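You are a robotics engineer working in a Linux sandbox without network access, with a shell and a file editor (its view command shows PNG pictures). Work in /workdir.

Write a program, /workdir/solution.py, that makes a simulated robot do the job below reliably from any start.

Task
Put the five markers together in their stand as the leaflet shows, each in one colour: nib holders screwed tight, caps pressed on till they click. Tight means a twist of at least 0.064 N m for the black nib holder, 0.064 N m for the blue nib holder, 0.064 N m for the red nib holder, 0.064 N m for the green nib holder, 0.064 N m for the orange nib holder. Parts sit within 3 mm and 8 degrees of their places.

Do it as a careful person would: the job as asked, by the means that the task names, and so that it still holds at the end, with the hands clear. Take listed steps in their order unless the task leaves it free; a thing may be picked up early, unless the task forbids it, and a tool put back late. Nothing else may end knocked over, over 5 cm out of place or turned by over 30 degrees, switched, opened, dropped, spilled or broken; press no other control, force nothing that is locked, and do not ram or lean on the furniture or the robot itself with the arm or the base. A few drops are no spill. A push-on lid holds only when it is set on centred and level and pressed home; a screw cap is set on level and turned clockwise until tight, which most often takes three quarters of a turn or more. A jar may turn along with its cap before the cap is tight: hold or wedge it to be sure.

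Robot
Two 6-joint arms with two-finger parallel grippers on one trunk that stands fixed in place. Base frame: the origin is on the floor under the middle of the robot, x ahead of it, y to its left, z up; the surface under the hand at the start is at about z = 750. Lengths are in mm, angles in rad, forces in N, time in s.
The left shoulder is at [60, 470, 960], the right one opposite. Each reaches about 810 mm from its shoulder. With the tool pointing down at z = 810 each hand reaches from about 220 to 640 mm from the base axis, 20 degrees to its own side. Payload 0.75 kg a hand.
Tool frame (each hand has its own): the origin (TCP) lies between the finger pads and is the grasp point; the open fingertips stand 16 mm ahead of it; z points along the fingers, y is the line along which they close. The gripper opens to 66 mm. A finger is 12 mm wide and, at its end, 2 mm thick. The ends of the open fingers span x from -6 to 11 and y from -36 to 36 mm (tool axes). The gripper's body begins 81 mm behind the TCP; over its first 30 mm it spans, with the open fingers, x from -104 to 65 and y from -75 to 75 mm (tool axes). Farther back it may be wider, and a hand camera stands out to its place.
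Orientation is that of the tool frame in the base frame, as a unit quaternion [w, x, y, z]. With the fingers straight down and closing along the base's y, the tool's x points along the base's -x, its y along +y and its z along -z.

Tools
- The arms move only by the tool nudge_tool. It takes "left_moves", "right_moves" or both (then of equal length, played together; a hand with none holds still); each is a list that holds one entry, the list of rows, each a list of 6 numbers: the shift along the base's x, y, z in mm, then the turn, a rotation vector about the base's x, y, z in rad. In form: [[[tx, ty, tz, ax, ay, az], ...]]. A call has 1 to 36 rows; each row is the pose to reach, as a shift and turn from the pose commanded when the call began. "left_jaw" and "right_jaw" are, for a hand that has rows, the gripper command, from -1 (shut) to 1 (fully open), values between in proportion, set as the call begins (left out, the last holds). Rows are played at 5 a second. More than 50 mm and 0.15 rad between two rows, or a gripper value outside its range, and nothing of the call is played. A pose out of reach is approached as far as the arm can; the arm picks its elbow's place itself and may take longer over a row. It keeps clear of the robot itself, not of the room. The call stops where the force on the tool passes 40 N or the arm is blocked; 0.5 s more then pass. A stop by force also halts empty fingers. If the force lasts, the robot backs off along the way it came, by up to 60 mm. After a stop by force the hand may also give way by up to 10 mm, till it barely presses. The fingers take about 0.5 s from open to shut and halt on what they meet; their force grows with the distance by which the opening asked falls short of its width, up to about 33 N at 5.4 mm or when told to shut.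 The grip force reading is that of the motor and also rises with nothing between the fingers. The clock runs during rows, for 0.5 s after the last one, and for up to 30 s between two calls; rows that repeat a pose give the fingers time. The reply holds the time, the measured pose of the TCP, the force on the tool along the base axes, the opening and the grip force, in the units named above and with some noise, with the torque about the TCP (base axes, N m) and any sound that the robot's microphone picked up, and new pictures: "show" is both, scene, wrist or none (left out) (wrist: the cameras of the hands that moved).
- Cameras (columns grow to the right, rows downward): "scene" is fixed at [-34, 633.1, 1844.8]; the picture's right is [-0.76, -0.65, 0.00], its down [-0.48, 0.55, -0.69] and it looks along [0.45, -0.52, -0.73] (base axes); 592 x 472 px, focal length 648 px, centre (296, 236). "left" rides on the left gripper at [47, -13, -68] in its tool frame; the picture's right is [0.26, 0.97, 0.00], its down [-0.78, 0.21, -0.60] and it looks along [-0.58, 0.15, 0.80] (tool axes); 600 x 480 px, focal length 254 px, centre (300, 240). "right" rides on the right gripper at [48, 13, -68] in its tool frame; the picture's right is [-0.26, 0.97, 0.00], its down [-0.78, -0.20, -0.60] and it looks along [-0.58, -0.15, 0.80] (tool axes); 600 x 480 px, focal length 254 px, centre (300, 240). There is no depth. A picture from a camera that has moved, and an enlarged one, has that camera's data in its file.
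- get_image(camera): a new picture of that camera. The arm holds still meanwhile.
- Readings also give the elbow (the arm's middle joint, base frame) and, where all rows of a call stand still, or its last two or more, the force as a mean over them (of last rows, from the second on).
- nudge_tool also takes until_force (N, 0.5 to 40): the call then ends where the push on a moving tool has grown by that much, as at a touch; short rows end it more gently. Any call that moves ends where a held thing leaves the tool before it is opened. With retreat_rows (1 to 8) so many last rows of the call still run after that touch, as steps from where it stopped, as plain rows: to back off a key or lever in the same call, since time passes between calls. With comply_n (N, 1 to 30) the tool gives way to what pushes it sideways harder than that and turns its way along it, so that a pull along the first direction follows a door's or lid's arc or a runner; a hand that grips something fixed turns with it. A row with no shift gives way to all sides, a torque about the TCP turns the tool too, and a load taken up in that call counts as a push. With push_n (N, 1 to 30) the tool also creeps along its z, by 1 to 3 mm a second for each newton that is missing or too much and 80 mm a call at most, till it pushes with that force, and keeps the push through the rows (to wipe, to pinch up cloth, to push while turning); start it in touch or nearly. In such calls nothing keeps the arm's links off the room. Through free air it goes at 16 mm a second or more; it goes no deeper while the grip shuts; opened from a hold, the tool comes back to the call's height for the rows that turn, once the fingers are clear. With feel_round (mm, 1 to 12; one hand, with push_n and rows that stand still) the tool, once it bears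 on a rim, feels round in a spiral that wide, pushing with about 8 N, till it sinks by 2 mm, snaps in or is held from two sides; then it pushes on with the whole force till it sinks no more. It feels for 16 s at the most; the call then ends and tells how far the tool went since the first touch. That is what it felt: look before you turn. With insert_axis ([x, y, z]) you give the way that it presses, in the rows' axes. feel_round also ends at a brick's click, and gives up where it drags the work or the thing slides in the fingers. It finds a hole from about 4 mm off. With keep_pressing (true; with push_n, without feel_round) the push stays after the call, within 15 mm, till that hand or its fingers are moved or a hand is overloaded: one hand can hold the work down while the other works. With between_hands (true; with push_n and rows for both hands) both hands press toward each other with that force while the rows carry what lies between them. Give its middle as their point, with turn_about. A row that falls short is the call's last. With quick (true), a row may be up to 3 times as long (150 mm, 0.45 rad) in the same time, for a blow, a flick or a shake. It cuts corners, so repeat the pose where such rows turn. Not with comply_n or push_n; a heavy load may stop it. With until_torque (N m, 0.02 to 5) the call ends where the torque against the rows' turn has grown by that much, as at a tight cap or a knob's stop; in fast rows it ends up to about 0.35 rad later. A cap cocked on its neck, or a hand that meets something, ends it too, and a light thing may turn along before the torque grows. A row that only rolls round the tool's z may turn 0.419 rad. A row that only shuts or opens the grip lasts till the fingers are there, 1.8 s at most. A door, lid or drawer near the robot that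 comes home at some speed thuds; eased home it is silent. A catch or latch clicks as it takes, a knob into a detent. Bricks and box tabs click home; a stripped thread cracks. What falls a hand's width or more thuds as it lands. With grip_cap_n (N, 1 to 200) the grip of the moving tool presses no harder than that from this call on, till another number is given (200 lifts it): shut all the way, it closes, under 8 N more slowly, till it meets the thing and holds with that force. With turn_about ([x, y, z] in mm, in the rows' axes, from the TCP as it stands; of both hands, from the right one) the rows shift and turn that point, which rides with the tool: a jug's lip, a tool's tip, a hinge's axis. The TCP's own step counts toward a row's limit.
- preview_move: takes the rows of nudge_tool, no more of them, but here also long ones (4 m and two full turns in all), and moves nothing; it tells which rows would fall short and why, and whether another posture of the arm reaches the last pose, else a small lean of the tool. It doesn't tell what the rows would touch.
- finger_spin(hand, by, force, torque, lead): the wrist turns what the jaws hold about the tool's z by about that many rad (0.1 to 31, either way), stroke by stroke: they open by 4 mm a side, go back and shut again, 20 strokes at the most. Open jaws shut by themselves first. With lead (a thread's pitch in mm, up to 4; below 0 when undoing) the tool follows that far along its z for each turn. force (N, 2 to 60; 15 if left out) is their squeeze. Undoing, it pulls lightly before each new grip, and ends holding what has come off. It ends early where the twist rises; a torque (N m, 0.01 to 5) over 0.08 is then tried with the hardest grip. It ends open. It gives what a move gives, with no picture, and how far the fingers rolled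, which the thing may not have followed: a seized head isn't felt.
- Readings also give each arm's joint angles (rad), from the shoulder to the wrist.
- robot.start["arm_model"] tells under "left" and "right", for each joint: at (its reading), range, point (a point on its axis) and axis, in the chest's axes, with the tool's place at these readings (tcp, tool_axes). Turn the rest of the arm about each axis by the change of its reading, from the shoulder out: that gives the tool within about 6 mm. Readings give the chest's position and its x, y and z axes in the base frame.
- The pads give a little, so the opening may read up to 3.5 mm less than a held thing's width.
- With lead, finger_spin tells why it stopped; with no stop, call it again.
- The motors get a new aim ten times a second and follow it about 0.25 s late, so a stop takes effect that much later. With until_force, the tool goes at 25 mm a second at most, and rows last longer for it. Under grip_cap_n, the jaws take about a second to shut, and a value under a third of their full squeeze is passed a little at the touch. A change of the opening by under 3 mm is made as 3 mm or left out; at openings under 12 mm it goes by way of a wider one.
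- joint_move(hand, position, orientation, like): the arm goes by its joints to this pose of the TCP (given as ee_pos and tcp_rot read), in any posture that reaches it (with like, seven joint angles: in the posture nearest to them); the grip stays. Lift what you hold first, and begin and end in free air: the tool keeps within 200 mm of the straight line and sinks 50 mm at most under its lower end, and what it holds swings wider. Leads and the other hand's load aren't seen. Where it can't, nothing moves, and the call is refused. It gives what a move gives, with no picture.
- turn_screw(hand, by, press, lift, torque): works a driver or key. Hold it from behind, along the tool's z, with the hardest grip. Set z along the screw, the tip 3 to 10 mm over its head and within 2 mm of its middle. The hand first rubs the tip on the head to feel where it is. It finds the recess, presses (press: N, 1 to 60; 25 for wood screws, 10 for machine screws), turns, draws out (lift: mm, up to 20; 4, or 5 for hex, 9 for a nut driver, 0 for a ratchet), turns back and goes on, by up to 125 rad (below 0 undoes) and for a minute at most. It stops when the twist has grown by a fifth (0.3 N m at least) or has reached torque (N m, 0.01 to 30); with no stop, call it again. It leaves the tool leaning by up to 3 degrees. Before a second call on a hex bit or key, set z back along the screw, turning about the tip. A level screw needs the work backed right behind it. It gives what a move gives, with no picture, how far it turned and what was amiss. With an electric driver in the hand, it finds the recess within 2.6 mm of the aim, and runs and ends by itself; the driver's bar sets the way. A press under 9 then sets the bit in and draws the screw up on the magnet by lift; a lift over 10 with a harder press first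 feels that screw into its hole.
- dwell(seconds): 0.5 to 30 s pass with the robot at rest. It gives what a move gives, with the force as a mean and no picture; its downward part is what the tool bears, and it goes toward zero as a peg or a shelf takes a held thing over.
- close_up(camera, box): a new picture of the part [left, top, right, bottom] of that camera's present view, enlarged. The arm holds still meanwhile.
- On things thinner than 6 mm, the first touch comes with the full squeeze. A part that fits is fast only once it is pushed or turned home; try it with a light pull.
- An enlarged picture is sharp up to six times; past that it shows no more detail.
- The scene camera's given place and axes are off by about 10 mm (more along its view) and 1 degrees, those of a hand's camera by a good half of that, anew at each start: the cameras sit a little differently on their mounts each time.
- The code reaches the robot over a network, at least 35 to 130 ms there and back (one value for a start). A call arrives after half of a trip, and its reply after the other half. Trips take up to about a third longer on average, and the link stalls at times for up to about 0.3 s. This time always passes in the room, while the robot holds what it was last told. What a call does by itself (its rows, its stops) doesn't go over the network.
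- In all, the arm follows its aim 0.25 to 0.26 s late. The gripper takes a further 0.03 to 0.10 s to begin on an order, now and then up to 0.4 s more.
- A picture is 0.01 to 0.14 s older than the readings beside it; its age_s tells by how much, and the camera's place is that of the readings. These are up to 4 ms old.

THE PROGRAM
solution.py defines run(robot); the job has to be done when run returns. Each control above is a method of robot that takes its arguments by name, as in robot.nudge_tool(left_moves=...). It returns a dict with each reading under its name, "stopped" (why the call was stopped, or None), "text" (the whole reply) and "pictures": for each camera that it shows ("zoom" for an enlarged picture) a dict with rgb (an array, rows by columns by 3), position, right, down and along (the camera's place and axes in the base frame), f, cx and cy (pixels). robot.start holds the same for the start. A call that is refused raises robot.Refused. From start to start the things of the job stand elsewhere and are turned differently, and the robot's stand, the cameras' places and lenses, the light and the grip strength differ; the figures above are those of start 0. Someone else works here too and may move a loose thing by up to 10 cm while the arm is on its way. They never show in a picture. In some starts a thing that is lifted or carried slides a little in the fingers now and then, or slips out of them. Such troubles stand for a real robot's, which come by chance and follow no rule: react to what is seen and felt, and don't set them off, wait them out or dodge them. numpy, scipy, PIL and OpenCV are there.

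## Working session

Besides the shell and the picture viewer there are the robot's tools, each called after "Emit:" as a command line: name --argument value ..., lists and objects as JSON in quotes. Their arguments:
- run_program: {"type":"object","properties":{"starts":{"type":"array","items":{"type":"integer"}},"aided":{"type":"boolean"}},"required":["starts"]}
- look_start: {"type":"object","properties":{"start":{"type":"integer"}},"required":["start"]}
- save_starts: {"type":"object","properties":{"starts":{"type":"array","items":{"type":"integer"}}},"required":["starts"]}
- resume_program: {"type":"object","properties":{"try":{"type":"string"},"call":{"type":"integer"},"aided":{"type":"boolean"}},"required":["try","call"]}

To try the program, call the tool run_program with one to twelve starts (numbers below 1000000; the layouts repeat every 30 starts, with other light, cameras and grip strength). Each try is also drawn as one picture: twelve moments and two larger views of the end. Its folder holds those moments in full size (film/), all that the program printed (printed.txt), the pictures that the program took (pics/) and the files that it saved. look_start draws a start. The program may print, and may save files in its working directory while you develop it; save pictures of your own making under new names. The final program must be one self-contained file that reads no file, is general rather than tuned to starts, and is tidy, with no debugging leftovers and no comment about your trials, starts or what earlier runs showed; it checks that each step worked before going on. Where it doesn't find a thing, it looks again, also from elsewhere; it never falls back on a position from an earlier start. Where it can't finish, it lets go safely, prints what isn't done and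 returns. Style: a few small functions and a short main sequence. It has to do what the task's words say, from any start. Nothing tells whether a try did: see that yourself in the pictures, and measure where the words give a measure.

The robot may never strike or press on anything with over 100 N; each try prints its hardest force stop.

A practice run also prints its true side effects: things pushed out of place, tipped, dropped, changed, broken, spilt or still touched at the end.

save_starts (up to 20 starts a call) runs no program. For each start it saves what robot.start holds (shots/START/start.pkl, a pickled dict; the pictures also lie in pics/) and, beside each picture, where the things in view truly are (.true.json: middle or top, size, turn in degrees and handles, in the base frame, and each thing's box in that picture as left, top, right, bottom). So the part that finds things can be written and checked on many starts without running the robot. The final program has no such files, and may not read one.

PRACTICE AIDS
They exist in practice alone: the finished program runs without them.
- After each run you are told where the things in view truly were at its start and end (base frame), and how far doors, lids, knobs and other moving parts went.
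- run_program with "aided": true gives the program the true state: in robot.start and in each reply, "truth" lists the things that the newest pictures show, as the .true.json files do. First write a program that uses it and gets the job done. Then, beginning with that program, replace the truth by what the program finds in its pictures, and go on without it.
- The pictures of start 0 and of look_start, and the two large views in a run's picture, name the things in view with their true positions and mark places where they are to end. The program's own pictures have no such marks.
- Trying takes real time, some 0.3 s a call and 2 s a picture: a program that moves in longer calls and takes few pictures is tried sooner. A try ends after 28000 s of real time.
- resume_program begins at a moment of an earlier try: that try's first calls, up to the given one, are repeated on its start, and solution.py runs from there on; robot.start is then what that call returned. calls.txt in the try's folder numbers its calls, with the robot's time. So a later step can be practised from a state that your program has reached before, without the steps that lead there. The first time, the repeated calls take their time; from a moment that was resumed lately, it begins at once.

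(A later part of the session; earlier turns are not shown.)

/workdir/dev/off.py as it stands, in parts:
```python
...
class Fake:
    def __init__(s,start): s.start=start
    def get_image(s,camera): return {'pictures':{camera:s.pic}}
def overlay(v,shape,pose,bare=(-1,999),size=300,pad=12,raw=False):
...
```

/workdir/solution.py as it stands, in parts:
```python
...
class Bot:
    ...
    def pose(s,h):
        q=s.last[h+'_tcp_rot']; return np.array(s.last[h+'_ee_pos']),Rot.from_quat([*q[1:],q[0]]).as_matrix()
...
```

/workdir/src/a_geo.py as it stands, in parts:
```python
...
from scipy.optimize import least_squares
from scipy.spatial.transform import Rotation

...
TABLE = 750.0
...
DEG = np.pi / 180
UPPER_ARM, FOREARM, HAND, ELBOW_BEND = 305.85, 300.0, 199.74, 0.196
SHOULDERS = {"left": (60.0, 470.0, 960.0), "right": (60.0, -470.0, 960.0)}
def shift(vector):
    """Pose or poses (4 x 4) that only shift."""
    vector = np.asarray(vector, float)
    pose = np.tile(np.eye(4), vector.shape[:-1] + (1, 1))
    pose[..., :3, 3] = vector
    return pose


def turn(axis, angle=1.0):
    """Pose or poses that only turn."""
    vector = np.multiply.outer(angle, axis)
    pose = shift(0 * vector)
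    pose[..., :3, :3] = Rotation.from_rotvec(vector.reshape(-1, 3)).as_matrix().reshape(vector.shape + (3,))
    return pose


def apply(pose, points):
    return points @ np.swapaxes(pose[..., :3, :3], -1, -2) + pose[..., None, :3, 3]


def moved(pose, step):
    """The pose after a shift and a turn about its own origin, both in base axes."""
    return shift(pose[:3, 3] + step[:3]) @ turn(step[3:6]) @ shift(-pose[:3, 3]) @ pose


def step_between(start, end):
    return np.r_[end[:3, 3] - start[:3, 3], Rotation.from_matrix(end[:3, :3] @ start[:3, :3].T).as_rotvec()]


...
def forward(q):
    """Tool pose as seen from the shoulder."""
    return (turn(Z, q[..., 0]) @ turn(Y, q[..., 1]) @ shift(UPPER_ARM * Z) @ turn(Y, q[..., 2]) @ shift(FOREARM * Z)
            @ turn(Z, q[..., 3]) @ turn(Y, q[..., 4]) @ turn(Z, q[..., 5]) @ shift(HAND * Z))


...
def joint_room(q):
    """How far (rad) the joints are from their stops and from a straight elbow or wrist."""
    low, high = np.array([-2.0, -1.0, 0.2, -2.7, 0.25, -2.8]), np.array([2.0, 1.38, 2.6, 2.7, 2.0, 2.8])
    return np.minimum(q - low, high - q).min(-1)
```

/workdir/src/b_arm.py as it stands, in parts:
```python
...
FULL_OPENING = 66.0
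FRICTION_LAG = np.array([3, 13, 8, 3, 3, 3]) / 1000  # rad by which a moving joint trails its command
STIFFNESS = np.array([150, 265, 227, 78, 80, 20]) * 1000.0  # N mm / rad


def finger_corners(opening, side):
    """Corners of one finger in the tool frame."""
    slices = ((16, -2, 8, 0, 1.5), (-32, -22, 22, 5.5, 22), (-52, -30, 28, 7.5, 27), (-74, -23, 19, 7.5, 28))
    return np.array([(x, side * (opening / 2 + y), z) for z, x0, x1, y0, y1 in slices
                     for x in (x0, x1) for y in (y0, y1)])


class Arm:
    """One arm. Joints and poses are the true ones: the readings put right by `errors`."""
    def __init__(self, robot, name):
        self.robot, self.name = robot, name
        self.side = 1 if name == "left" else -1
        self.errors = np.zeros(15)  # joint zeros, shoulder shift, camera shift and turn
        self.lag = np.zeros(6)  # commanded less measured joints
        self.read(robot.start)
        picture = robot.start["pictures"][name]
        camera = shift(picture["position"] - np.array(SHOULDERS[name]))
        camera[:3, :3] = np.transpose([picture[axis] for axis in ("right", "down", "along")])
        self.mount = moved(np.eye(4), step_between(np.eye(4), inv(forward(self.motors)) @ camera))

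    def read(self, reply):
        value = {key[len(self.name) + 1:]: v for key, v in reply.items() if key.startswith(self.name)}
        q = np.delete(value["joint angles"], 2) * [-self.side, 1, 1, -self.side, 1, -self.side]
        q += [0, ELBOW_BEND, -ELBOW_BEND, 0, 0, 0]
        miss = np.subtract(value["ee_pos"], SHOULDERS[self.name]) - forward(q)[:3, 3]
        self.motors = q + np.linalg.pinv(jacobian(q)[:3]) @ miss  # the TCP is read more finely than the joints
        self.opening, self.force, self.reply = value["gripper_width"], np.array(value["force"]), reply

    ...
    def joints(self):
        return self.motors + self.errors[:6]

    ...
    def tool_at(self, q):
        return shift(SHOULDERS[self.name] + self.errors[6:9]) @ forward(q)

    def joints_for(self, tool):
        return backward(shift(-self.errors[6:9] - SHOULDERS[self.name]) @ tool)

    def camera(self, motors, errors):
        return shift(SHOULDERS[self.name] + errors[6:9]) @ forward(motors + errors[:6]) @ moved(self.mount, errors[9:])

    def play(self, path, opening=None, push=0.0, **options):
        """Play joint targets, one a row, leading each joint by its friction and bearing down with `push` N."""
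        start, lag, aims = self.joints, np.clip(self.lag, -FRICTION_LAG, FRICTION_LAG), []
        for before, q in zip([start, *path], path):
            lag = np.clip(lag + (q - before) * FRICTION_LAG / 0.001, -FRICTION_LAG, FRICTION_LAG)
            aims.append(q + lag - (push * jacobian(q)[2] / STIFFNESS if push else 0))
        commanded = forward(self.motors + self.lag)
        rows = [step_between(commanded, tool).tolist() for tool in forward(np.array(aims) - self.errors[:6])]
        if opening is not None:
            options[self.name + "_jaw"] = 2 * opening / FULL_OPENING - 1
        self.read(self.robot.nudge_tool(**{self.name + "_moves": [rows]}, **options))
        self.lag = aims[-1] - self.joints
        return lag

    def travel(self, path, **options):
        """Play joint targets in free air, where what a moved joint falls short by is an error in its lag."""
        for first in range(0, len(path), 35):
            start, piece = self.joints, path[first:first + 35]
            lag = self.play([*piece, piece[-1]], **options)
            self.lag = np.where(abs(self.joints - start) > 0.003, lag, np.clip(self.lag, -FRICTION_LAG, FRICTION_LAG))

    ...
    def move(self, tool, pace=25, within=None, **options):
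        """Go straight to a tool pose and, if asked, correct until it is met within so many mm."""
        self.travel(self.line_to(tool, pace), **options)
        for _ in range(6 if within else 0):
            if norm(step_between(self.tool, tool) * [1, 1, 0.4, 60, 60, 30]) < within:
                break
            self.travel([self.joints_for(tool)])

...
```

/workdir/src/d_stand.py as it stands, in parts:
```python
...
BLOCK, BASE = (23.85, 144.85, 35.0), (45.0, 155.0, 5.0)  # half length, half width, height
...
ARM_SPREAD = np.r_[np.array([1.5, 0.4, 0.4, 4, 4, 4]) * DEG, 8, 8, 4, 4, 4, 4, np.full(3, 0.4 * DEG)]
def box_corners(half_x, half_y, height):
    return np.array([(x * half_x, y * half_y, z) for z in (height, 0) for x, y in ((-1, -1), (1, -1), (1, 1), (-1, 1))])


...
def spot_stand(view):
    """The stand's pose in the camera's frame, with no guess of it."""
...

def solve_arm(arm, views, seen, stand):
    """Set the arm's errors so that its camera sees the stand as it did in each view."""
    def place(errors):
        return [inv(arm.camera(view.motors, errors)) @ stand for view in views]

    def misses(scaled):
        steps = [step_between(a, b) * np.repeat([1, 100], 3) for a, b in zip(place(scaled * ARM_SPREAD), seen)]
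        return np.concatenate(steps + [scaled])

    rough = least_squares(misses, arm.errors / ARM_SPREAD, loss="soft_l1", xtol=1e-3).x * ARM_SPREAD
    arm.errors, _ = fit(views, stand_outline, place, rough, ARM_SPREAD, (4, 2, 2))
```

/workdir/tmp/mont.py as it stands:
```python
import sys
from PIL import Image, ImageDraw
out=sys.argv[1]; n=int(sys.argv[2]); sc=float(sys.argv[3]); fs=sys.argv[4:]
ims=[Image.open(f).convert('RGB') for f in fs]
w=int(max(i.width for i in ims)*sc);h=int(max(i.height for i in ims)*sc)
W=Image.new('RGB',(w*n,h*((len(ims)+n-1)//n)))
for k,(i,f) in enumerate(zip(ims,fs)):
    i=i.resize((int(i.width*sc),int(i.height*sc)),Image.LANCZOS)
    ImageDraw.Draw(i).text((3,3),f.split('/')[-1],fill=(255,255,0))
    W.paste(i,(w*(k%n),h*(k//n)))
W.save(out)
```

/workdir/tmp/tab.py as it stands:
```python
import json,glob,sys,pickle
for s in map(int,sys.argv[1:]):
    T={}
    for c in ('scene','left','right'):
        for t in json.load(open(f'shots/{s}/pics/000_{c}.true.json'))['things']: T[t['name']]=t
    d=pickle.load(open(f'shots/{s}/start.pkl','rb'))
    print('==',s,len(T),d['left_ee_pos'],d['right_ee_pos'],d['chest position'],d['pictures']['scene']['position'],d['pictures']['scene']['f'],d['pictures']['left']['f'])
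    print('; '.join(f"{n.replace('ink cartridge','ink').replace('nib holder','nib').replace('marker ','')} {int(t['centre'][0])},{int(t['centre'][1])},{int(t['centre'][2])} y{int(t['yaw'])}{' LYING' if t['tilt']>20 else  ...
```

View /workdir/start0/pics/000_scene.png

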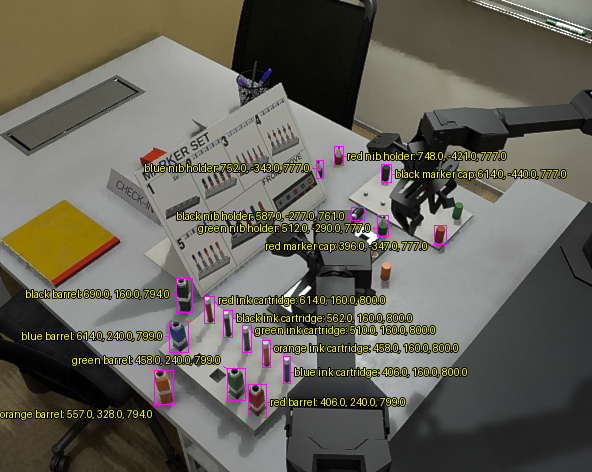

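```bash
cd /workdir && python tmp/tab.py 0 1 2 3 4 5 6 7 8 9 10 11 12 13 14 15 16 17 18 19 | sed -e 's/[a-z]* ink [0-9,-]* y[0-9-]*;//g' | cut -c1-520; ls runs/005_start5/pics | head -20; tail -c 1500 runs/005_start5/printed.txt
```

```text
== 0 16 [321.4, 146.3, 1028.2] [332.8, -115.8, 1038.9] [-0.1, 0.1, 960.0] [ -34.   633.1 1844.8] 648.4 254.3
black barrel 690,160,794 y-145; blue barrel 614,240,799 y-90; green barrel 458,240,799 y-90; orange barrel 557,328,794 y-123; red barrel 406,240,799 y-90;      black cap 614,-440,777 y-90; red cap 396,-347,777 y81; black nib 587,-277,761 y3 LYING; blue nib 752,-343,777 y-178; green nib 512,-290,777 y119; red nib 748,-421,777 y-150
== 1 16 [332.8, 117.6, 1027.3] [322.5, -143.4, 1039.8] [-0.0, -0.1, 960.0] [  96.4  693.8 1871.6] 648.4 254.3
black barrel 689,261,794 y74; blue barrel 612,251,799 y-88; green barrel 456,245,799 y-88; orange barrel 394,31,794 y-179; red barrel 404,243,799 y-88;      black cap 614,-440,777 y-90; blue cap 397,-378,777 y-130; red cap 680,-478,769 y98; black nib 613,-327,785 y-14; blue nib 622,-388,785 y148; red nib 692,-401,777 y42
== 2 16 [369.7, 192.8, 1010.5] [274.5, -87.5, 969.7] [0.2, -0.1, 959.9] [  44.  -740.  1933.2] 601.4 254.3
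black barrel 440,210,794 y-162; blue barrel 614,340,799 y-90; green barrel 458,340,799 y-90; orange barrel 695,331,794 y-27; red barrel 406,340,799 y-90;      black cap 614,-340,777 y-90; blue cap 572,-395,760 y-177 LYING; red cap 387,39,769 y-61; black nib 601,-125,777 y-160; blue nib 386,-24,777 y-108; red nib 704,-326,777 y69
== 3 16 [331.2, 121.5, 990.2] [373.1, -186.8, 1012.4] [-0.1, -0.1, 960.0] [ 218.1  597.  1665.1] 485.5 254.3
black barrel 434,167,794 y-113; blue barrel 664,340,799 y-90; green barrel 508,340,799 y-90; orange barrel 527,417,794 y-19; red barrel 456,340,799 y-90;      black cap 664,-340,777 y-90; blue cap 454,-39,769 y-87; red cap 547,-410,769 y-112; black nib 650,-163,761 y-2 LYING; blue nib 472,-399,777 y-23; red nib 672,-54,777 y88
== 4 16 [343.2, 238.9, 1080.1] [337.3, -98.8, 1010.6] [-0.1, 0.1, 960.0] [ -310.8 -1184.3  2000.9] 648.4 254.3
black barrel 411,381,794 y-113; blue barrel 614,290,799 y-90; green barrel 458,290,799 y-90; orange barrel 717,213,794 y106; red barrel 406,290,799 y-90;      black cap 614,-390,777 y-90; blue cap 443,-453,769 y-143; red cap 632,-163,769 y1; black nib 685,-323,777 y53; blue nib 402,-20,777 y118; red nib 512,-244,777 y-2
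== 5 16 [305.5, 178.0, 1095.3] [349.3, -44.8, 999.4] [0.0, -0.1, 960.1] [  92.5 1013.3 1645.4] 648.4 254.3
black barrel 537,406,794 y40; blue barrel 614,340,799 y-90; green barrel 458,340,799 y-90; orange barrel 682,361,794 y91; red barrel 406,340,799 y-90;      black cap 614,-340,777 y-90; blue cap 403,-227,777 y-8; red cap 525,-416,769 y-126; black nib 714,-380,777 y180; blue nib 630,-254,785 y-134; red nib 387,-155,777 y36
== 6 16 [337.8, 100.2, 1011.3] [273.6, -92.8, 1085.3] [-0.1, -0.3, 960.0] [ 217.3 -855.1 1493. ] 546.3 254.3
black barrel 394,-18,794 y-105; blue barrel 614,240,799 y-90; green barrel 458,240,799 y-90; orange barrel 477,309,794 y115; red barrel 406,240,799 y-90;      black cap 614,-440,777 y-90; blue cap 518,-502,769 y-31; red cap 564,-462,777 y-20; black nib 740,-492,777 y153; blue nib 626,-202,777 y-99; red nib 406,-197,777 y-169
== 7 16 [355.9, 218.4, 1020.5] [347.8, -53.7, 968.8] [-0.0, 0.1, 960.0] [  65.2  708.9 1969.9] 648.4 254.3
black barrel 556,469,794 y40; blue barrel 614,390,799 y-90; green barrel 458,390,799 y-90; orange barrel 708,305,794 y165; red barrel 406,390,799 y-90;      black cap 614,-290,777 y-90; blue cap 611,-63,769 y-49; red cap 603,-352,760 y-167 LYING; black nib 438,-73,777 y-20; blue nib 708,-237,777 y146; red nib 373,-55,777 y-93
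== 8 16 [383.7, 162.7, 969.3] [340.7, -88.0, 1014.0] [-0.0, 0.0, 959.9] [-144.6 -835.3 2284.1] 648.4 254.3
black barrel 387,25,794 y164; blue barrel 614,340,799 y-90; green barrel 458,340,799 y-90; orange barrel 640,428,794 y52; red barrel 406,340,799 y-90;      black cap 614,-340,777 y-90; blue cap 404,-141,769 y178; red cap 404,-198,769 y10; black nib 411,-45,777 y62; blue nib 502,-399,777 y38; red nib 631,-147,761 y27 LYING
== 9 16 [315.9, 158.7, 1046.7] [328.9, -127.5, 1012.7] [0.0, -0.0, 959.9] [ 301.6  719.9 1434.4] 519.1 254.3
black barrel 612,116,794 y165; blue barrel 614,340,799 y-90; green barrel 458,340,799 y-90; orange barrel 438,193,794 y-41; red barrel 406,340,799 y-90;      black cap 614,-340,777 y-90; blue cap 603,-240,777 y-157; red cap 624,-147,769 y-94; black nib 404,-96,777 y97; blue nib 579,-400,777 y98; red nib 517,-359,785 y-47
== 10 16 [277.5, 79.2, 1072.0] [320.1, -149.7, 1047.3] [0.1, -0.1, 960.1] [ 259.1  460.7 1671.8] 460.6 254.3
black barrel 386,130,794 y40; blue barrel 614,290,799 y-90; green barrel 458,290,799 y-90; orange barrel 640,101,794 y-127; red barrel 406,290,799 y-90;      black cap 614,-390,777 y-90; blue cap 424,-157,769 y60; red cap 607,-451,760 y-11 LYING; black nib 692,-334,777 y-81; blue nib 682,-461,777 y23; red nib 569,-325,785 y-122
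== 11 16 [341.9, 239.8, 1031.4] [274.2, -89.6, 1089.2] [0.1, 0.0, 960.0] [ 125.7 -702.  1479.8] 495.2 254.3
black barrel 753,319,794 y-2; blue barrel 614,340,799 y-90; green barrel 458,340,799 y-90; orange barrel 693,278,794 y-99; red barrel 406,340,799 y-90;      black cap 624,-336,777 y-91; blue cap 425,-174,769 y-163; red cap 575,-256,777 y145; black nib 415,-92,777 y-115; blue nib 487,-182,761 y-4 LYING; red nib 663,-147,759 y15 LYING
== 12 16 [340.9, 241.2, 1078.3] [349.6, -40.2, 968.6] [0.1, -0.2, 960.1] [-342.4 1247.5 1769.7] 648.4 254.3
black barrel 506,468,794 y-4; blue barrel 614,390,799 y-90; green barrel 458,390,799 y-90; orange barrel 728,314,794 y50; red barrel 406,390,799 y-90;      black cap 614,-290,777 y-90; blue cap 555,-146,769 y129; red cap 552,-316,777 y158; black nib 401,38,777 y-124; blue nib 607,-230,785 y16; red nib 600,-54,777 y-89
== 13 16 [373.1, 187.1, 1019.7] [331.5, -120.3, 999.9] [-0.0, -0.2, 960.0] [-155.3 -652.  1885.7] 648.4 254.3
black barrel 736,320,794 y-82; blue barrel 614,340,799 y-90; green barrel 458,340,799 y-90; orange barrel 609,161,794 y-99; red barrel 406,340,799 y-90;      black cap 614,-340,777 y-90; blue cap 415,-76,769 y-112; red cap 518,-413,769 y146; black nib 391,-6,777 y58; blue nib 384,-402,777 y-142; red nib 407,-166,777 y-16
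== 14 16 [439.1, 321.4, 1011.7] [385.8, -625.0, 957.2] [-0.1, 0.1, 960.0] [-396.1 1004.5 2142.6] 648.4 254.3
black barrel 689,492,794 y140; blue barrel 614,440,799 y-90; green barrel 458,440,799 y-90; orange barrel 578,517,794 y101; red barrel 406,440,799 y-90;      black cap 614,-240,777 y-90; blue cap 680,-178,769 y-29; red cap 722,-227,769 y92; black nib 382,-51,777 y39; blue nib 385,-308,777 y-165; red nib 623,-42,777 y147
== 15 16 [367.7, 197.5, 1007.5] [275.1, -87.5, 1066.0] [-0.0, 0.2, 959.9] [ 228.7 -747.1 1504.6] 508.7 254.3
black barrel 396,40,794 y-140; blue barrel 614,340,799 y-90; green barrel 458,340,799 y-90; orange barrel 563,194,794 y34; red barrel 406,340,799 y-90;      black cap 614,-340,777 y-90; blue cap 450,-400,769 y20; red cap 595,-206,760 y3 LYING; black nib 532,-183,761 y2 LYING; blue nib 611,-132,777 y101; red nib 543,-390,777 y-162
== 16 16 [307.9, 173.9, 1053.3] [334.3, -112.0, 1051.0] [0.2, 0.0, 960.1] [  79.5 -720.3 1503.8] 496.8 254.3
black barrel 480,314,794 y-122; blue barrel 614,240,799 y-90; green barrel 458,240,799 y-90; orange barrel 675,197,794 y-62; red barrel 406,240,799 y-90;      black cap 633,-446,777 y-92; blue cap 454,-512,769 y168; red cap 383,-87,769 y41; black nib 783,-381,777 y5; blue nib 628,-243,777 y-167; red nib 718,-393,777 y-37
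== 17 16 [361.4, 208.8, 1000.3] [283.8, -52.5, 1028.9] [-0.0, -0.1, 960.0] [ -314.9 -1167.   1891.8] 648.4 254.3
black barrel 680,384,794 y-99; blue barrel 614,340,799 y-90; green barrel 458,340,799 y-90; orange barrel 631,132,794 y49; red barrel 406,340,799 y-90;      black cap 614,-340,777 y-90; blue cap 512,-408,769 y58; red cap 378,-195,769 y171; black nib 561,-415,777 y-175; blue nib 438,-47,777 y176; red nib 761,-368,777 y72
== 18 16 [460.2, 373.4, 1010.7] [335.2, -107.0, 993.1] [0.2, 0.0, 960.0] [ -102.3 -1028.   2203.6] 648.4 254.3
black barrel 376,428,794 y-142; blue barrel 614,340,799 y-90; green barrel 458,340,799 y-90; orange barrel 626,125,794 y-71; red barrel 406,340,799 y-90;      black cap 614,-340,777 y-90; blue cap 494,-392,769 y-100; red cap 674,-293,769 y69; black nib 594,-141,777 y-164; blue nib 395,23,777 y-42; red nib 549,-411,777 y-58
== 19 16 [332.6, 118.4, 999.3] [332.0, -118.8, 1039.4] [-0.1, 0.1, 960.1] [  59.   -43.7 2151.1] 648.4 254.3
black barrel 714,263,794 y-55; blue barrel 610,347,799 y-90; green barrel 454,348,799 y-90; orange barrel 427,48,794 y-31; red barrel 402,348,799 y-90;      black cap 618,-336,777 y-90; blue cap 439,-286,777 y106; red cap 761,-310,769 y-74; black nib 715,-323,777 y16; blue nib 499,-403,777 y164; red nib 378,37,777 y-3
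000_left.json
000_left.png
000_right.json
000_right.png
000_scene.json
000_scene.png
003_left.json
003_left.png
005_left.json
005_left.png
006_left.json
006_left.png
008_left.json
008_left.png
009_left.json
009_left.png
011_left.json
011_left.png
012_left.json
012_left.png
1 left to [ 300  330 1020] err [ 0.1 -1.   2.4] [0.1 0.5 0.1] F [9.2, -5.1, 3.2] None
2 right to [ 300 -330 1020] err [2.  2.6 5.9] [ 0.8 -0.1 -0.1] F [8.4, 5.0, 2.8] None
238.71354389190674
```

```bash
cd /workdir && F=$(ls runs/005_start5/pics/*.png | sort | awk 'NR%9==5' | head -9); python tmp/mont.py tmp/m.png 3 0.8 $F; ls runs/002_start6/pics/*.png runs/004_start5/pics/*.png | wc -l
```

```text
46
```

View /workdir/tmp/m.png

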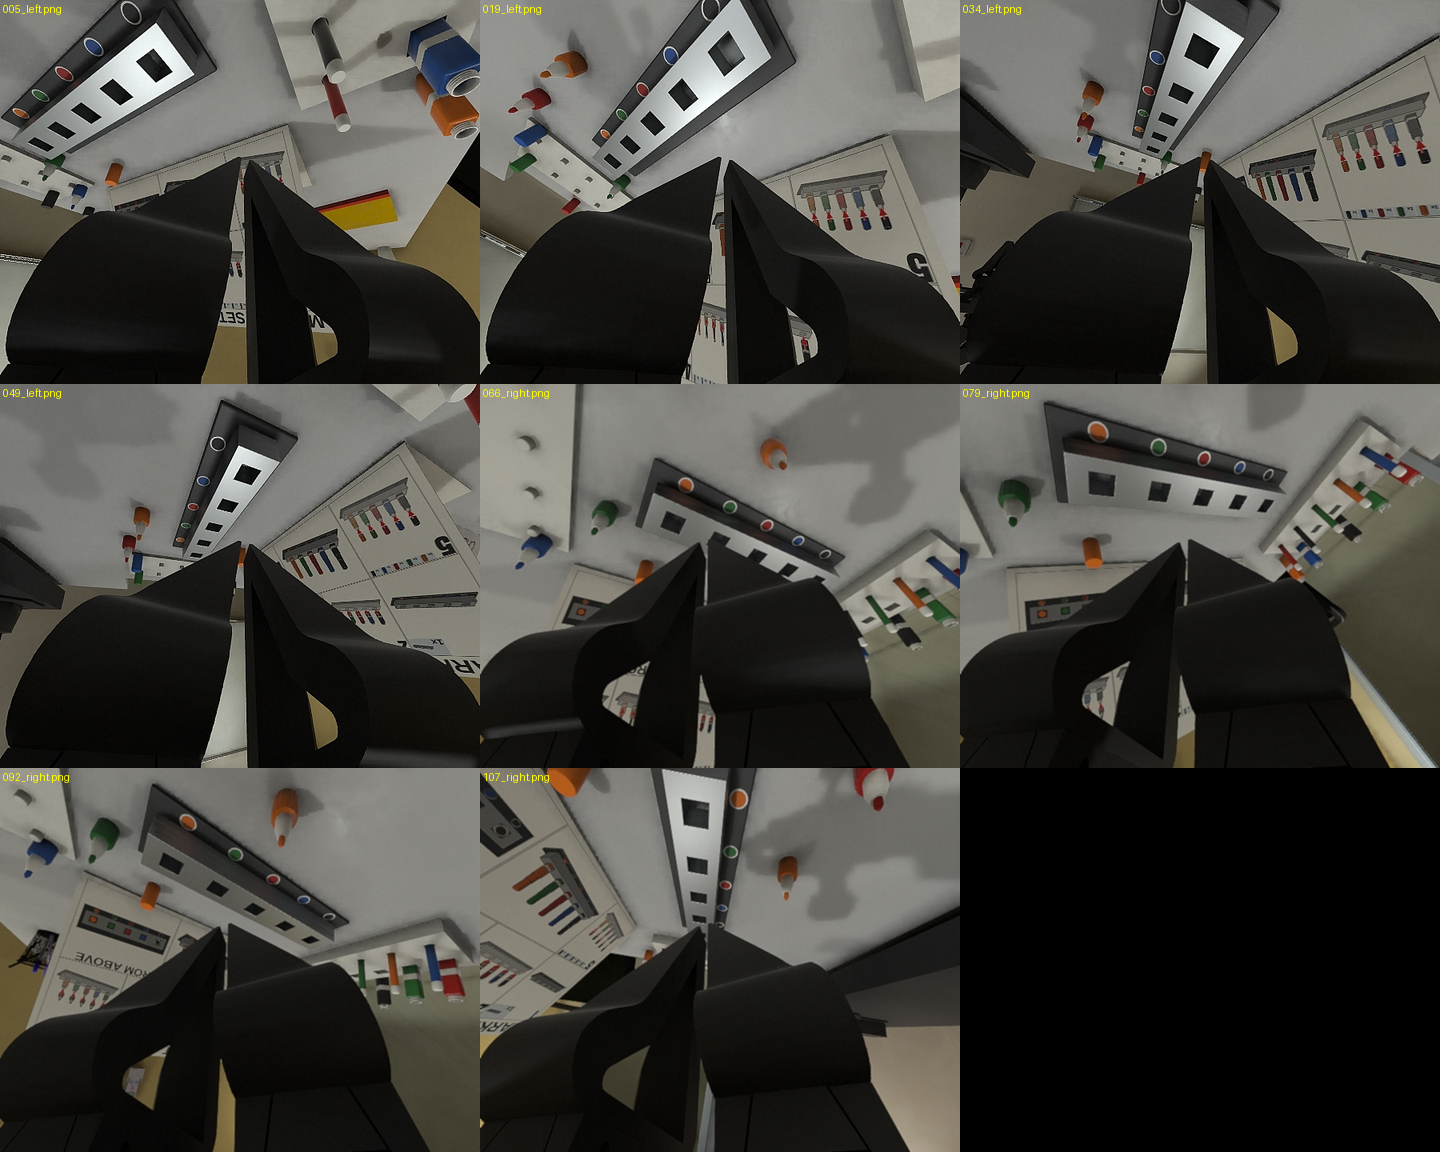

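```bash
cd /workdir && python - <<'E'
import re
s=open('src/b_arm.py').read()
s=s.replace('''def finger_corners(opening, side):
    """Corners of one finger in the tool frame."""
    slices = ((16, -2, 8, 0, 1.5), (-32, -22, 22, 5.5, 22), (-52, -30, 28, 7.5, 27), (-74, -23, 19, 7.5, 28))
    return np.array([(x, side * (opening / 2 + y), z) for z, x0, x1, y0, y1 in slices
                     for x in (x0, x1) for y in (y0, y1)])
''','''# Cuts through a finger: z, its span in x and its span in y beyond the opening.
FINGER = np.array([(-74, -23, 19, 7.5, 28), (-52, -30, 28, 7.5, 27), (-32, -22, 22, 5.5, 22), (16, -2, 8, 0, 1.5)])
# Balls (x, y, z, radius) round the gripper's rail, its two cameras and the wrist.
HAND_BALLS = np.array([(x, y, -88, 20) for x in (-12, 12) for y in range(-63, 64, 21)]
                      + [(51, y, -84, 19) for y in (-13, 13)] + [(x, 0, -112, 34) for x in (-92, -60)]
                      + [(0, 0, z, 45) for z in (-135, -170, -205)])


def finger_points(opening, side):
    """Points on one finger in the tool frame."""
    cuts = [[np.interp(z, FINGER[:, 0], column) for column in FINGER.T] for z in (16, 8, 0, -10, -20, -32, -52, -74)]
    return np.array([(x, side * (opening / 2 + y), z) for z, x0, x1, y0, y1 in cuts
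                     for x in np.linspace(x0, x1, 3) for y in (y0, y1)])
''').replace('finger_corners','finger_points').replace('N mm / rad\n\n\n# Cuts','N mm / rad\n# Cuts')
s=s.replace('''        self.read(robot.start)
''','''        self.load = self.grip = None  # the part in the fingers and its pose in the tool frame
        self.read(robot.start)
''')
s=s.replace('''    def play(self''','''    def balls(self, q, opening):
        """Middles and radii of balls that cover the hand, its load and the forearm, for each row of joints."""
        points = [finger_points(opening, side) for side in (-1, 1)]
        if self.load:
            points.append(apply(self.grip, self.load.shape.hull))
        balls = np.vstack([np.pad(np.vstack(points), ((0, 0), (0, 1))), HAND_BALLS])
        forearm = np.outer(-HAND - np.arange(40, FOREARM, 40), Z)
        middles = apply(self.tool_at(q), balls[:, :3]), apply(self.tool_at(q * (1, 1, 1, 0, 0, 0)), forearm)
        return np.concatenate(middles, -2), np.r_[balls[:, 3], np.full(len(forearm), 40)]

    def play(self''')
open('src/b_arm.py','w').write(s)
s=open('src/d_stand.py').read()
s=s[:s.index('def solve_arm')]+'''def solve_arm(arm, views, seen, stand, freedom):
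    """Set the arm's errors so that its camera sees the stand as it did in each view; returns the stand's pose."""
    motors, spread = np.array([view.motors for view in views]), np.r_[ARM_SPREAD, freedom, freedom, freedom / 200]

    def stand_for(numbers):
        return moved(stand, np.r_[numbers[15:17], 0, 0, 0, numbers[17]])

    def place(numbers):
        return inv(arm.camera(motors, numbers[:15])) @ stand_for(numbers)

    def misses(scaled):
        corners = box_corners(*BLOCK)[:4]
        return np.r_[(apply(place(scaled * spread), corners) - apply(np.array(seen), corners)).ravel(), scaled]

    numbers = least_squares(misses, np.r_[arm.errors, 0, 0, 0] / spread, loss="soft_l1", xtol=1e-3).x * spread
    numbers, _ = fit(views, stand_outline, place, numbers, spread, (4, 2, 2))
    arm.errors = numbers[:15]
    return stand_for(numbers)


'''
open('src/d_stand.py','w').write(s)
E
cat > src/f_bench.py <<'E'
# ---------------------------------------------------------------- the bench: what stands where, and how to get round it

LEAFLET_FOOT, LEAFLET_LEAN = 168.0, 24 * DEG  # the leaflet leans back behind the stand
SIGHT = turn(X, 27 * DEG)  # from a hand camera's axis to the middle of what the fingers leave free


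class Trouble(Exception):
    """A step did not work."""


class Part:
    def __init__(self, kind, colour, pose):
        self.kind, self.colour, self.shape, self.pose = kind, colour, SHAPES[kind], pose

    def __repr__(self):
        return f"{self.colour} {self.kind}"


def box_distance(points, pose, half_x, half_y, height):
    beyond = abs(apply(inv(pose), points) - height / 2 * Z) - (half_x, half_y, height / 2)
    return norm(np.maximum(beyond, 0), axis=-1) + np.minimum(beyond.max(-1), 0)


def pointing(heading, tilt):
    """The tool tilted from straight down toward a heading, its camera underneath."""
    return turn(Z, heading) @ turn(Y, np.pi - tilt)


class Bench:
    def __init__(self, robot):
        self.arms = [Arm(robot, name) for name in SHOULDERS]
        self.stand = shift((520, 0, TABLE))  # only where the search for it begins
        self.floor = TABLE + 100  # kept above until the parts have been found
        self.parts = []
        self.random = np.random.default_rng(0)

    def other(self, arm):
        return self.arms[arm is self.arms[0]]

    def clearance(self, arm, q, opening=None, ignore=()):
        """For each row of joints, the least gap (mm) between the arm and anything else."""
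        middles, radii = arm.balls(q, opening or arm.opening)
        leaflet = self.stand @ shift((LEAFLET_FOOT, 20, 0)) @ turn(Y, LEAFLET_LEAN) @ shift(50 * X)
        gaps = np.min([middles[..., 2] - self.floor - 12 * (radii > 0), box_distance(middles, leaflet, 50, 215, 315),
                       box_distance(middles, self.stand, *BLOCK), box_distance(middles, self.stand, *BASE)], axis=0)
        for part in self.parts:
            if part is not arm.load and part not in ignore:
                near = abs(middles - part.pose[:3, 3]).max(-1) < 160
                gaps[near] = np.minimum(gaps[near], part.shape.distance(apply(inv(part.pose), middles[near])))
        other = self.other(arm)
        others, sizes = other.balls(other.joints, other.opening)
        apart = cdist(middles[:, ::-5].reshape(-1, 3), others) - sizes
        return np.minimum((gaps - radii).min(1), (apart.min(1).reshape(len(q), -1) - radii[::-5]).min(1) - 30)

    def go(self, arm, goal, opening=None):
        """Take an arm to the given joints, raised and drawn in on the way as far as is needed."""
        start, routes = arm.joints, []
        for lift, fold in sorted(itertools.product((0, 0.08, 0.16, 0.25, 0.4, 0.6), (0, 0.5)), key=sum):
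            up, inward = np.array([0, -lift, 0, 0, 0, 0]), np.array([0, -0.7 * fold, fold, 0, 0, 0])
            corners = start, start + up, (start + goal) / 2 + up + inward, goal + up, goal
            path = np.vstack([np.linspace(a, b, row_count(a, b) + 1) for a, b in zip(corners, corners[1:])])
            fine = np.linspace(path[:-1], path[1:], 3, axis=1).reshape(-1, 6)
            gaps, tips = self.clearance(arm, fine, opening), arm.tool_at(fine)[:, :3, 3]
            wanted = np.min([gaps[end] - 1 + 0.15 * norm(tips - tips[end], axis=1) for end in (0, -1)], axis=0)
            routes.append(((gaps - np.minimum(wanted, 25)).min(), path))
            if routes[-1][0] >= 0:
                break
        arm.travel(max(routes, key=lambda route: route[0])[1][1:], opening=opening)

    def park(self, arm):
        self.go(arm, arm.joints_for(shift((300, 380 * arm.side, 1020)) @ pointing(0, 0)))

    def viewpoints(self, arm, points, nearest, farthest, count=4000):
        """Rows of joints from which the hand's camera takes in all the points, and the camera's poses there."""
        heading, tilt, roll, distance = self.random.uniform((-np.pi, 0, -np.pi, nearest),
                                                            (np.pi, 80 * DEG, np.pi, farthest), (count, 4)).T
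        cameras = (shift(points.mean(0)) @ pointing(heading, tilt) @ turn(Z, roll) @ shift(np.outer(-distance, Z))
                   @ inv(SIGHT))
        q = arm.joints_for(cameras @ inv(moved(arm.mount, arm.errors[9:])))
        seen = apply(inv(cameras), points)
        good = (joint_room(q) > 0.1) & (abs(seen[..., :2] / seen[..., 2:] + (0, 0.52)) < (1.0, 0.33)).all((1, 2))
        return q[good], cameras[good]

    def go_to_best(self, arm, options, costs, opening=None):
        """Go to the cheapest of the given joints that leaves room round the arm; says whether there was one."""
        for q in options[np.argsort(costs)]:
            if self.clearance(arm, q[None], opening)[0] > 25:
                self.go(arm, q, opening)
                return True
        return False


def row_count(start, end):
    tools = forward(np.linspace(start, end, 5))
    return int(4 * max(norm(step_between(a, b) / np.repeat([42, 0.13], 3)) for a, b in zip(tools, tools[1:]))) + 1


def calibrate(bench, arm, stand_known):
    """Find the arm's errors, and the stand unless it is known, from pictures of it taken in unlike postures."""
    views, seen, tried = [], [], []
    for _ in range(24):
        aim = bench.stand
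        if tried and not views and not stand_known:
            aim = shift(bench.random.uniform(-1, 1, 3) * (80, 200, 0)) @ aim
        options, cameras = bench.viewpoints(arm, apply(aim, box_corners(*BLOCK)), *((170, 280) if views else (280, 340)))
        costs = 4 * np.maximum(cameras[:, 0, 3] - aim[0, 3], 0) + np.maximum(TABLE + 170 - cameras[:, 2, 3], 0)
        if views:
            costs = costs / 20 - cdist(options, tried, w=(4, 4, 4, 1, 2, 1)).min(1)
        else:
            costs = costs - 200 * abs(cameras[:, 1, 0]) - cameras[:, 2, 3]
        bench.go_to_best(arm, options, costs, FULL_OPENING)
        tried.append(arm.joints)
        view = arm.look()
        stand = spot_stand(view)
        if stand is not None:
            views.append(view)
            seen.append(stand)
            bench.stand = solve_arm(arm, views, seen, bench.stand, 0.01 if stand_known else 200)
        if len(views) == 8:
            return
    raise Trouble("the stand was not found")


E
sed -i 's/^from scipy.spatial.transform/from scipy.spatial.distance import cdist\nfrom scipy.spatial.transform/' src/a_geo.py
cat > dev/hook.py <<'E'
# ---- dev only
import pickle,time,os,json,traceback
np.set_printoptions(suppress=True,linewidth=200,precision=2)
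LOGF=open('log.txt','w')
def log(*a):
    print(f'[{REC.n}]',*a,file=LOGF,flush=True)
class Rec:
    def __init__(s,robot):
        s.r=robot;s.start=robot.start;s.Refused=robot.Refused;s.n=0;s.f=open('calls.pkl','wb');s.t0=time.time();s.truth={};s.rec('start',{},robot.start)
    def rec(s,name,kw,r):
        d={k:v for k,v in r.items() if k!='pictures'};d['call']=(name,kw);d['wall']=time.time()-s.t0;d['n']=s.n
        pickle.dump(d,s.f);s.f.flush();s.last=r
        if r.get('stopped'): log('STOPPED',name,r['stopped'])
    def __getattr__(s,name):
        def call(**kw):
            r=getattr(s.r,name)(**kw);s.n+=1;s.rec(name,kw,r);return r
        return call
def hook(robot):
    global REC
    REC=Rec(robot);os.makedirs('views',exist_ok=True);return REC
_look=Arm.look
def look(self,*a,**k):
    v=_look(self,*a,**k);v.n=REC.n
    pic=dict(v.picture);pic['rgb']=cv2.imencode('.png',np.ascontiguousarray(pic['rgb']))[1]
    pickle.dump(dict(picture=pic,camera=v.camera,motors=v.motors,free=np.packbits(v.free>0),tool=self.tool,opening=self.opening,arm=self.name),open(f'views/{REC.n:04d}.pkl','wb'));return v
Arm.look=look
def save(bench,tag=None):
    d=dict(stand=bench.stand,floor=bench.floor,parts=[{k:v for k,v in p.__dict__.items() if k!='shape'} for p in bench.parts],
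      arms=[dict({k:v for k,v in a.__dict__.items() if k not in('robot','reply')},load=bench.parts.index(a.load) if a.load else None) for a in bench.arms],
      pics={c:dict(p,rgb=np.zeros(p['rgb'].shape[:2]+(0,))) for c,p in REC.start['pictures'].items()},
      extra={k:v for k,v in bench.__dict__.items() if k in('sockets','colours')})
    pickle.dump(d,open(f'state_{tag or REC.n}.pkl','wb'));log('saved',tag,'t',REC.last.get('time'),'wall',round(time.time()-REC.t0),'cpu',round(time.process_time()))
def restore(robot,f):
    d=pickle.load(open(f,'rb'));robot.start=dict(robot.dwell(seconds=.5),pictures=d['pics']);b=Bench(robot);b.stand=d['stand'];b.floor=d['floor'];b.__dict__.update(d['extra'])
    for p in d['parts']:
        q=Part(p['kind'],p['colour'],p['pose']);q.__dict__.update(p);b.parts.append(q)
    for a,s in zip(b.arms,d['arms']):
        a.__dict__.update(s);a.load=None if s['load'] is None else b.parts[s['load']];a.read(robot.start)
    return b
def P6(T): return np.r_[T[:3,3],Rotation.from_matrix(T[:3,:3]).as_euler('ZYX',degrees=True)[::-1]]
def D6(a,b): return step_between(a,b)/np.repeat([1,DEG],3)
E
cat > dev/e3.py <<'E'
def run(robot):
    robot=hook(robot);b=Bench(robot)
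    for a in b.arms: b.park(a)
    for a in b.arms:
        calibrate(b,a,a is b.arms[1]);b.park(a)
        log(a.name,a.errors/np.r_[[DEG]*6,[1]*6,[DEG]*3],P6(b.stand))
    save(b,'cal')
    a=b.arms[0]
    for y,h,t in ((116,0,25),(0,0,50),(0,-45,40)):
        T=b.stand@shift((0,y,170))@pointing(h*DEG,t*DEG)
        b.go(a,a.joints_for(shift(20*Z)@T));log('go',D6(shift(20*Z)@T,a.tool),a.joints)
        for dz in (10,6,3,0,0,-2,-4,-6,-16,-36,-36,-30,-20,10):
            G=shift(dz*Z)@T;a.move(G,pace=5);log(dz,D6(G,a.tool),1000*(a.joints-a.joints_for(G)),a.force)
        for d in ((1,0,0),(2,0,0),(2,1,0),(1,1,0),(0,0,0),(0,-.5,0),(.5,-.5,0),(0,0,-1)):
            G=shift(np.array(d)+10*Z)@T;a.move(G,pace=5);log(d,D6(G,a.tool),1000*(a.joints-a.joints_for(G)),a.force)
E
cat > build.sh <<'E'
#!/bin/bash
cd /workdir; if [ -n "$1" ]; then cat src/*.py dev/hook.py "$@" > solution.py; else cat src/*.py > solution.py; fi; python -m py_compile solution.py
E
chmod +x build.sh; ./build.sh dev/e3.py
cat > tmp/c1.py <<'E'
exec(open('/workdir/dev/off.py').read())
b=Bench(Fake(pickle.load(open('shots/5/start.pkl','rb'))))
for a in b.arms:
    a.travel=lambda path,a=a,**k:(print(len(path)),setattr(a,'motors',path[-1]))
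    t=time.time();b.park(a);print(time.time()-t)
for a in b.arms:
  for d in ((170,280),(280,340)):
    t=time.time();q,c=b.viewpoints(a,apply(b.stand,box_corners(*BLOCK)),*d);print(len(q),time.time()-t,(b.clearance(a,q)>25).sum(),time.time()-t)
E
python tmp/c1.py
```

```text
11
0.0068056583404541016
15
0.006032705307006836
60 0.008058547973632812 30 0.013947486877441406
144 0.0065724849700927734 79 0.017800569534301758
56 0.006700754165649414 21 0.011456727981567383
160 0.007372379302978516 88 0.020509004592895508
```

```bash
cd /workdir && sed -i 's/count=4000/count=30000/' src/f_bench.py && ./build.sh dev/e3.py
```

```text
(no output)
```

Emit:
run_program --starts '[5,0]'

```text
start 5: the program ran to its end; ended at 250 s after 117 calls; force stops 0; side effects: none; picture: runs/006_start5/film.png
truly, at the start (base frame, mm): black barrel middle [537.0, 406.0, 794.0], turned 40.0 degrees; black ink cartridge middle [562.0, 260.0, 800.0], turned -90.0 degrees; blue barrel middle [614.0, 340.0, 799.0], turned -90.0 degrees; blue ink cartridge middle [406.0, 260.0, 800.0], turned -90.0 degrees; red barrel middle [406.0, 340.0, 799.0], turned -90.0 degrees; red ink cartridge middle [614.0, 260.0, 800.0], turned -90.0 degrees; green barrel middle [458.0, 340.0, 799.0], turned -90.0 degrees; green ink cartridge middle [510.0, 260.0, 800.0], turned -90.0 degrees; orange barrel middle [682.0, 361.0, 794.0], turned 91.0 degrees; orange ink cartridge middle [458.0, 260.0, 800.0], turned -90.0 degrees; black nib holder middle [714.0, -380.0, 777.0], turned 180.0 degrees; black marker cap middle [614.0, -340.0, 777.0], turned -90.0 degrees; blue nib holder middle [630.0, -254.0, 785.0], turned -134.0 degrees; blue marker cap middle [403.0, -227.0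, 777.0], turned -8.0 degrees; red nib holder middle [387.0, -155.0, 777.0], turned 36.0 degrees; red marker cap middle [525.0, -416.0, 769.0], turned -126.0 degrees
truly, at the end (base frame, mm): black barrel middle [537.0, 406.0, 794.0], turned 40.0 degrees; black ink cartridge middle [562.0, 260.0, 800.0], turned -90.0 degrees; blue barrel middle [614.0, 340.0, 799.0], turned -90.0 degrees; blue ink cartridge middle [406.0, 260.0, 800.0], turned -90.0 degrees; red barrel middle [406.0, 340.0, 799.0], turned -90.0 degrees; red ink cartridge middle [614.0, 260.0, 800.0], turned -90.0 degrees; green barrel middle [458.0, 340.0, 799.0], turned -90.0 degrees; green ink cartridge middle [510.0, 260.0, 800.0], turned -90.0 degrees; orange barrel middle [682.0, 361.0, 794.0], turned 91.0 degrees; orange ink cartridge middle [458.0, 260.0, 800.0], turned -90.0 degrees; black nib holder middle [714.0, -380.0, 777.0], turned 180.0 degrees; black marker cap middle [614.0, -340.0, 777.0], turned -90.0 degrees; blue nib holder middle [630.0, -254.0, 785.0], turned -134.0 degrees; blue marker cap middle [403.0, -227.0, 777.0], turned -8.0 degrees; red nib holder middle [387.0, -155.0, 777.0], turned 36.0 degrees; red marker cap middle [525.0, -416.0, 769.0], turned -126.0 degrees

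start 0: the program ran to its end; ended at 296 s after 127 calls; force stops 0; side effects: none; picture: runs/006_start0/film.png
truly, at the start (base frame, mm): black barrel middle [690.0, 160.0, 794.0], turned -145.0 degrees; black ink cartridge middle [562.0, 160.0, 800.0], turned -90.0 degrees; blue barrel middle [614.0, 240.0, 799.0], turned -90.0 degrees; blue ink cartridge middle [406.0, 160.0, 800.0], turned -90.0 degrees; red barrel middle [406.0, 240.0, 799.0], turned -90.0 degrees; red ink cartridge middle [614.0, 160.0, 800.0], turned -90.0 degrees; green barrel middle [458.0, 240.0, 799.0], turned -90.0 degrees; green ink cartridge middle [510.0, 160.0, 800.0], turned -90.0 degrees; orange barrel middle [557.0, 328.0, 794.0], turned -123.0 degrees; orange ink cartridge middle [458.0, 160.0, 800.0], turned -90.0 degrees; black nib holder middle [587.0, -277.0, 761.0], turned 3.0 degrees; black marker cap middle [614.0, -440.0, 777.0], turned -90.0 degrees; blue nib holder middle [752.0, -343.0, 777.0], turned -178.0 degrees; red nib holder middle [748.0, -421.0, 777.0], turned -150.0 degrees; red marker cap middle [396.0, -347.0, 777.0], turned 81.0 degrees; green nib holder middle [512.0, -290.0, 777.0], turned 119.0 degrees
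truly, at the end (base frame, mm): black barrel middle [690.0, 160.0, 794.0], turned -145.0 degrees; black ink cartridge middle [562.0, 160.0, 800.0], turned -90.0 degrees; blue barrel middle [614.0, 240.0, 799.0], turned -90.0 degrees; blue ink cartridge middle [406.0, 160.0, 800.0], turned -90.0 degrees; red barrel middle [406.0, 240.0, 799.0], turned -90.0 degrees; red ink cartridge middle [614.0, 160.0, 800.0], turned -90.0 degrees; green barrel middle [458.0, 240.0, 799.0], turned -90.0 degrees; green ink cartridge middle [510.0, 160.0, 800.0], turned -90.0 degrees; orange barrel middle [557.0, 328.0, 794.0], turned -123.0 degrees; orange ink cartridge middle [458.0, 160.0, 800.0], turned -90.0 degrees; black nib holder middle [587.0, -277.0, 761.0], turned 3.0 degrees; black marker cap middle [614.0, -440.0, 777.0], turned -90.0 degrees; blue nib holder middle [752.0, -343.0, 777.0], turned -178.0 degrees; blue marker cap middle [553.0, -518.0, 769.0], turned 14.0 degrees; red nib holder middle [748.0, -421.0, 777.0], turned -150.0 degrees; red marker cap middle [396.0, -347.0, 777.0], turned 81.0 degrees
```

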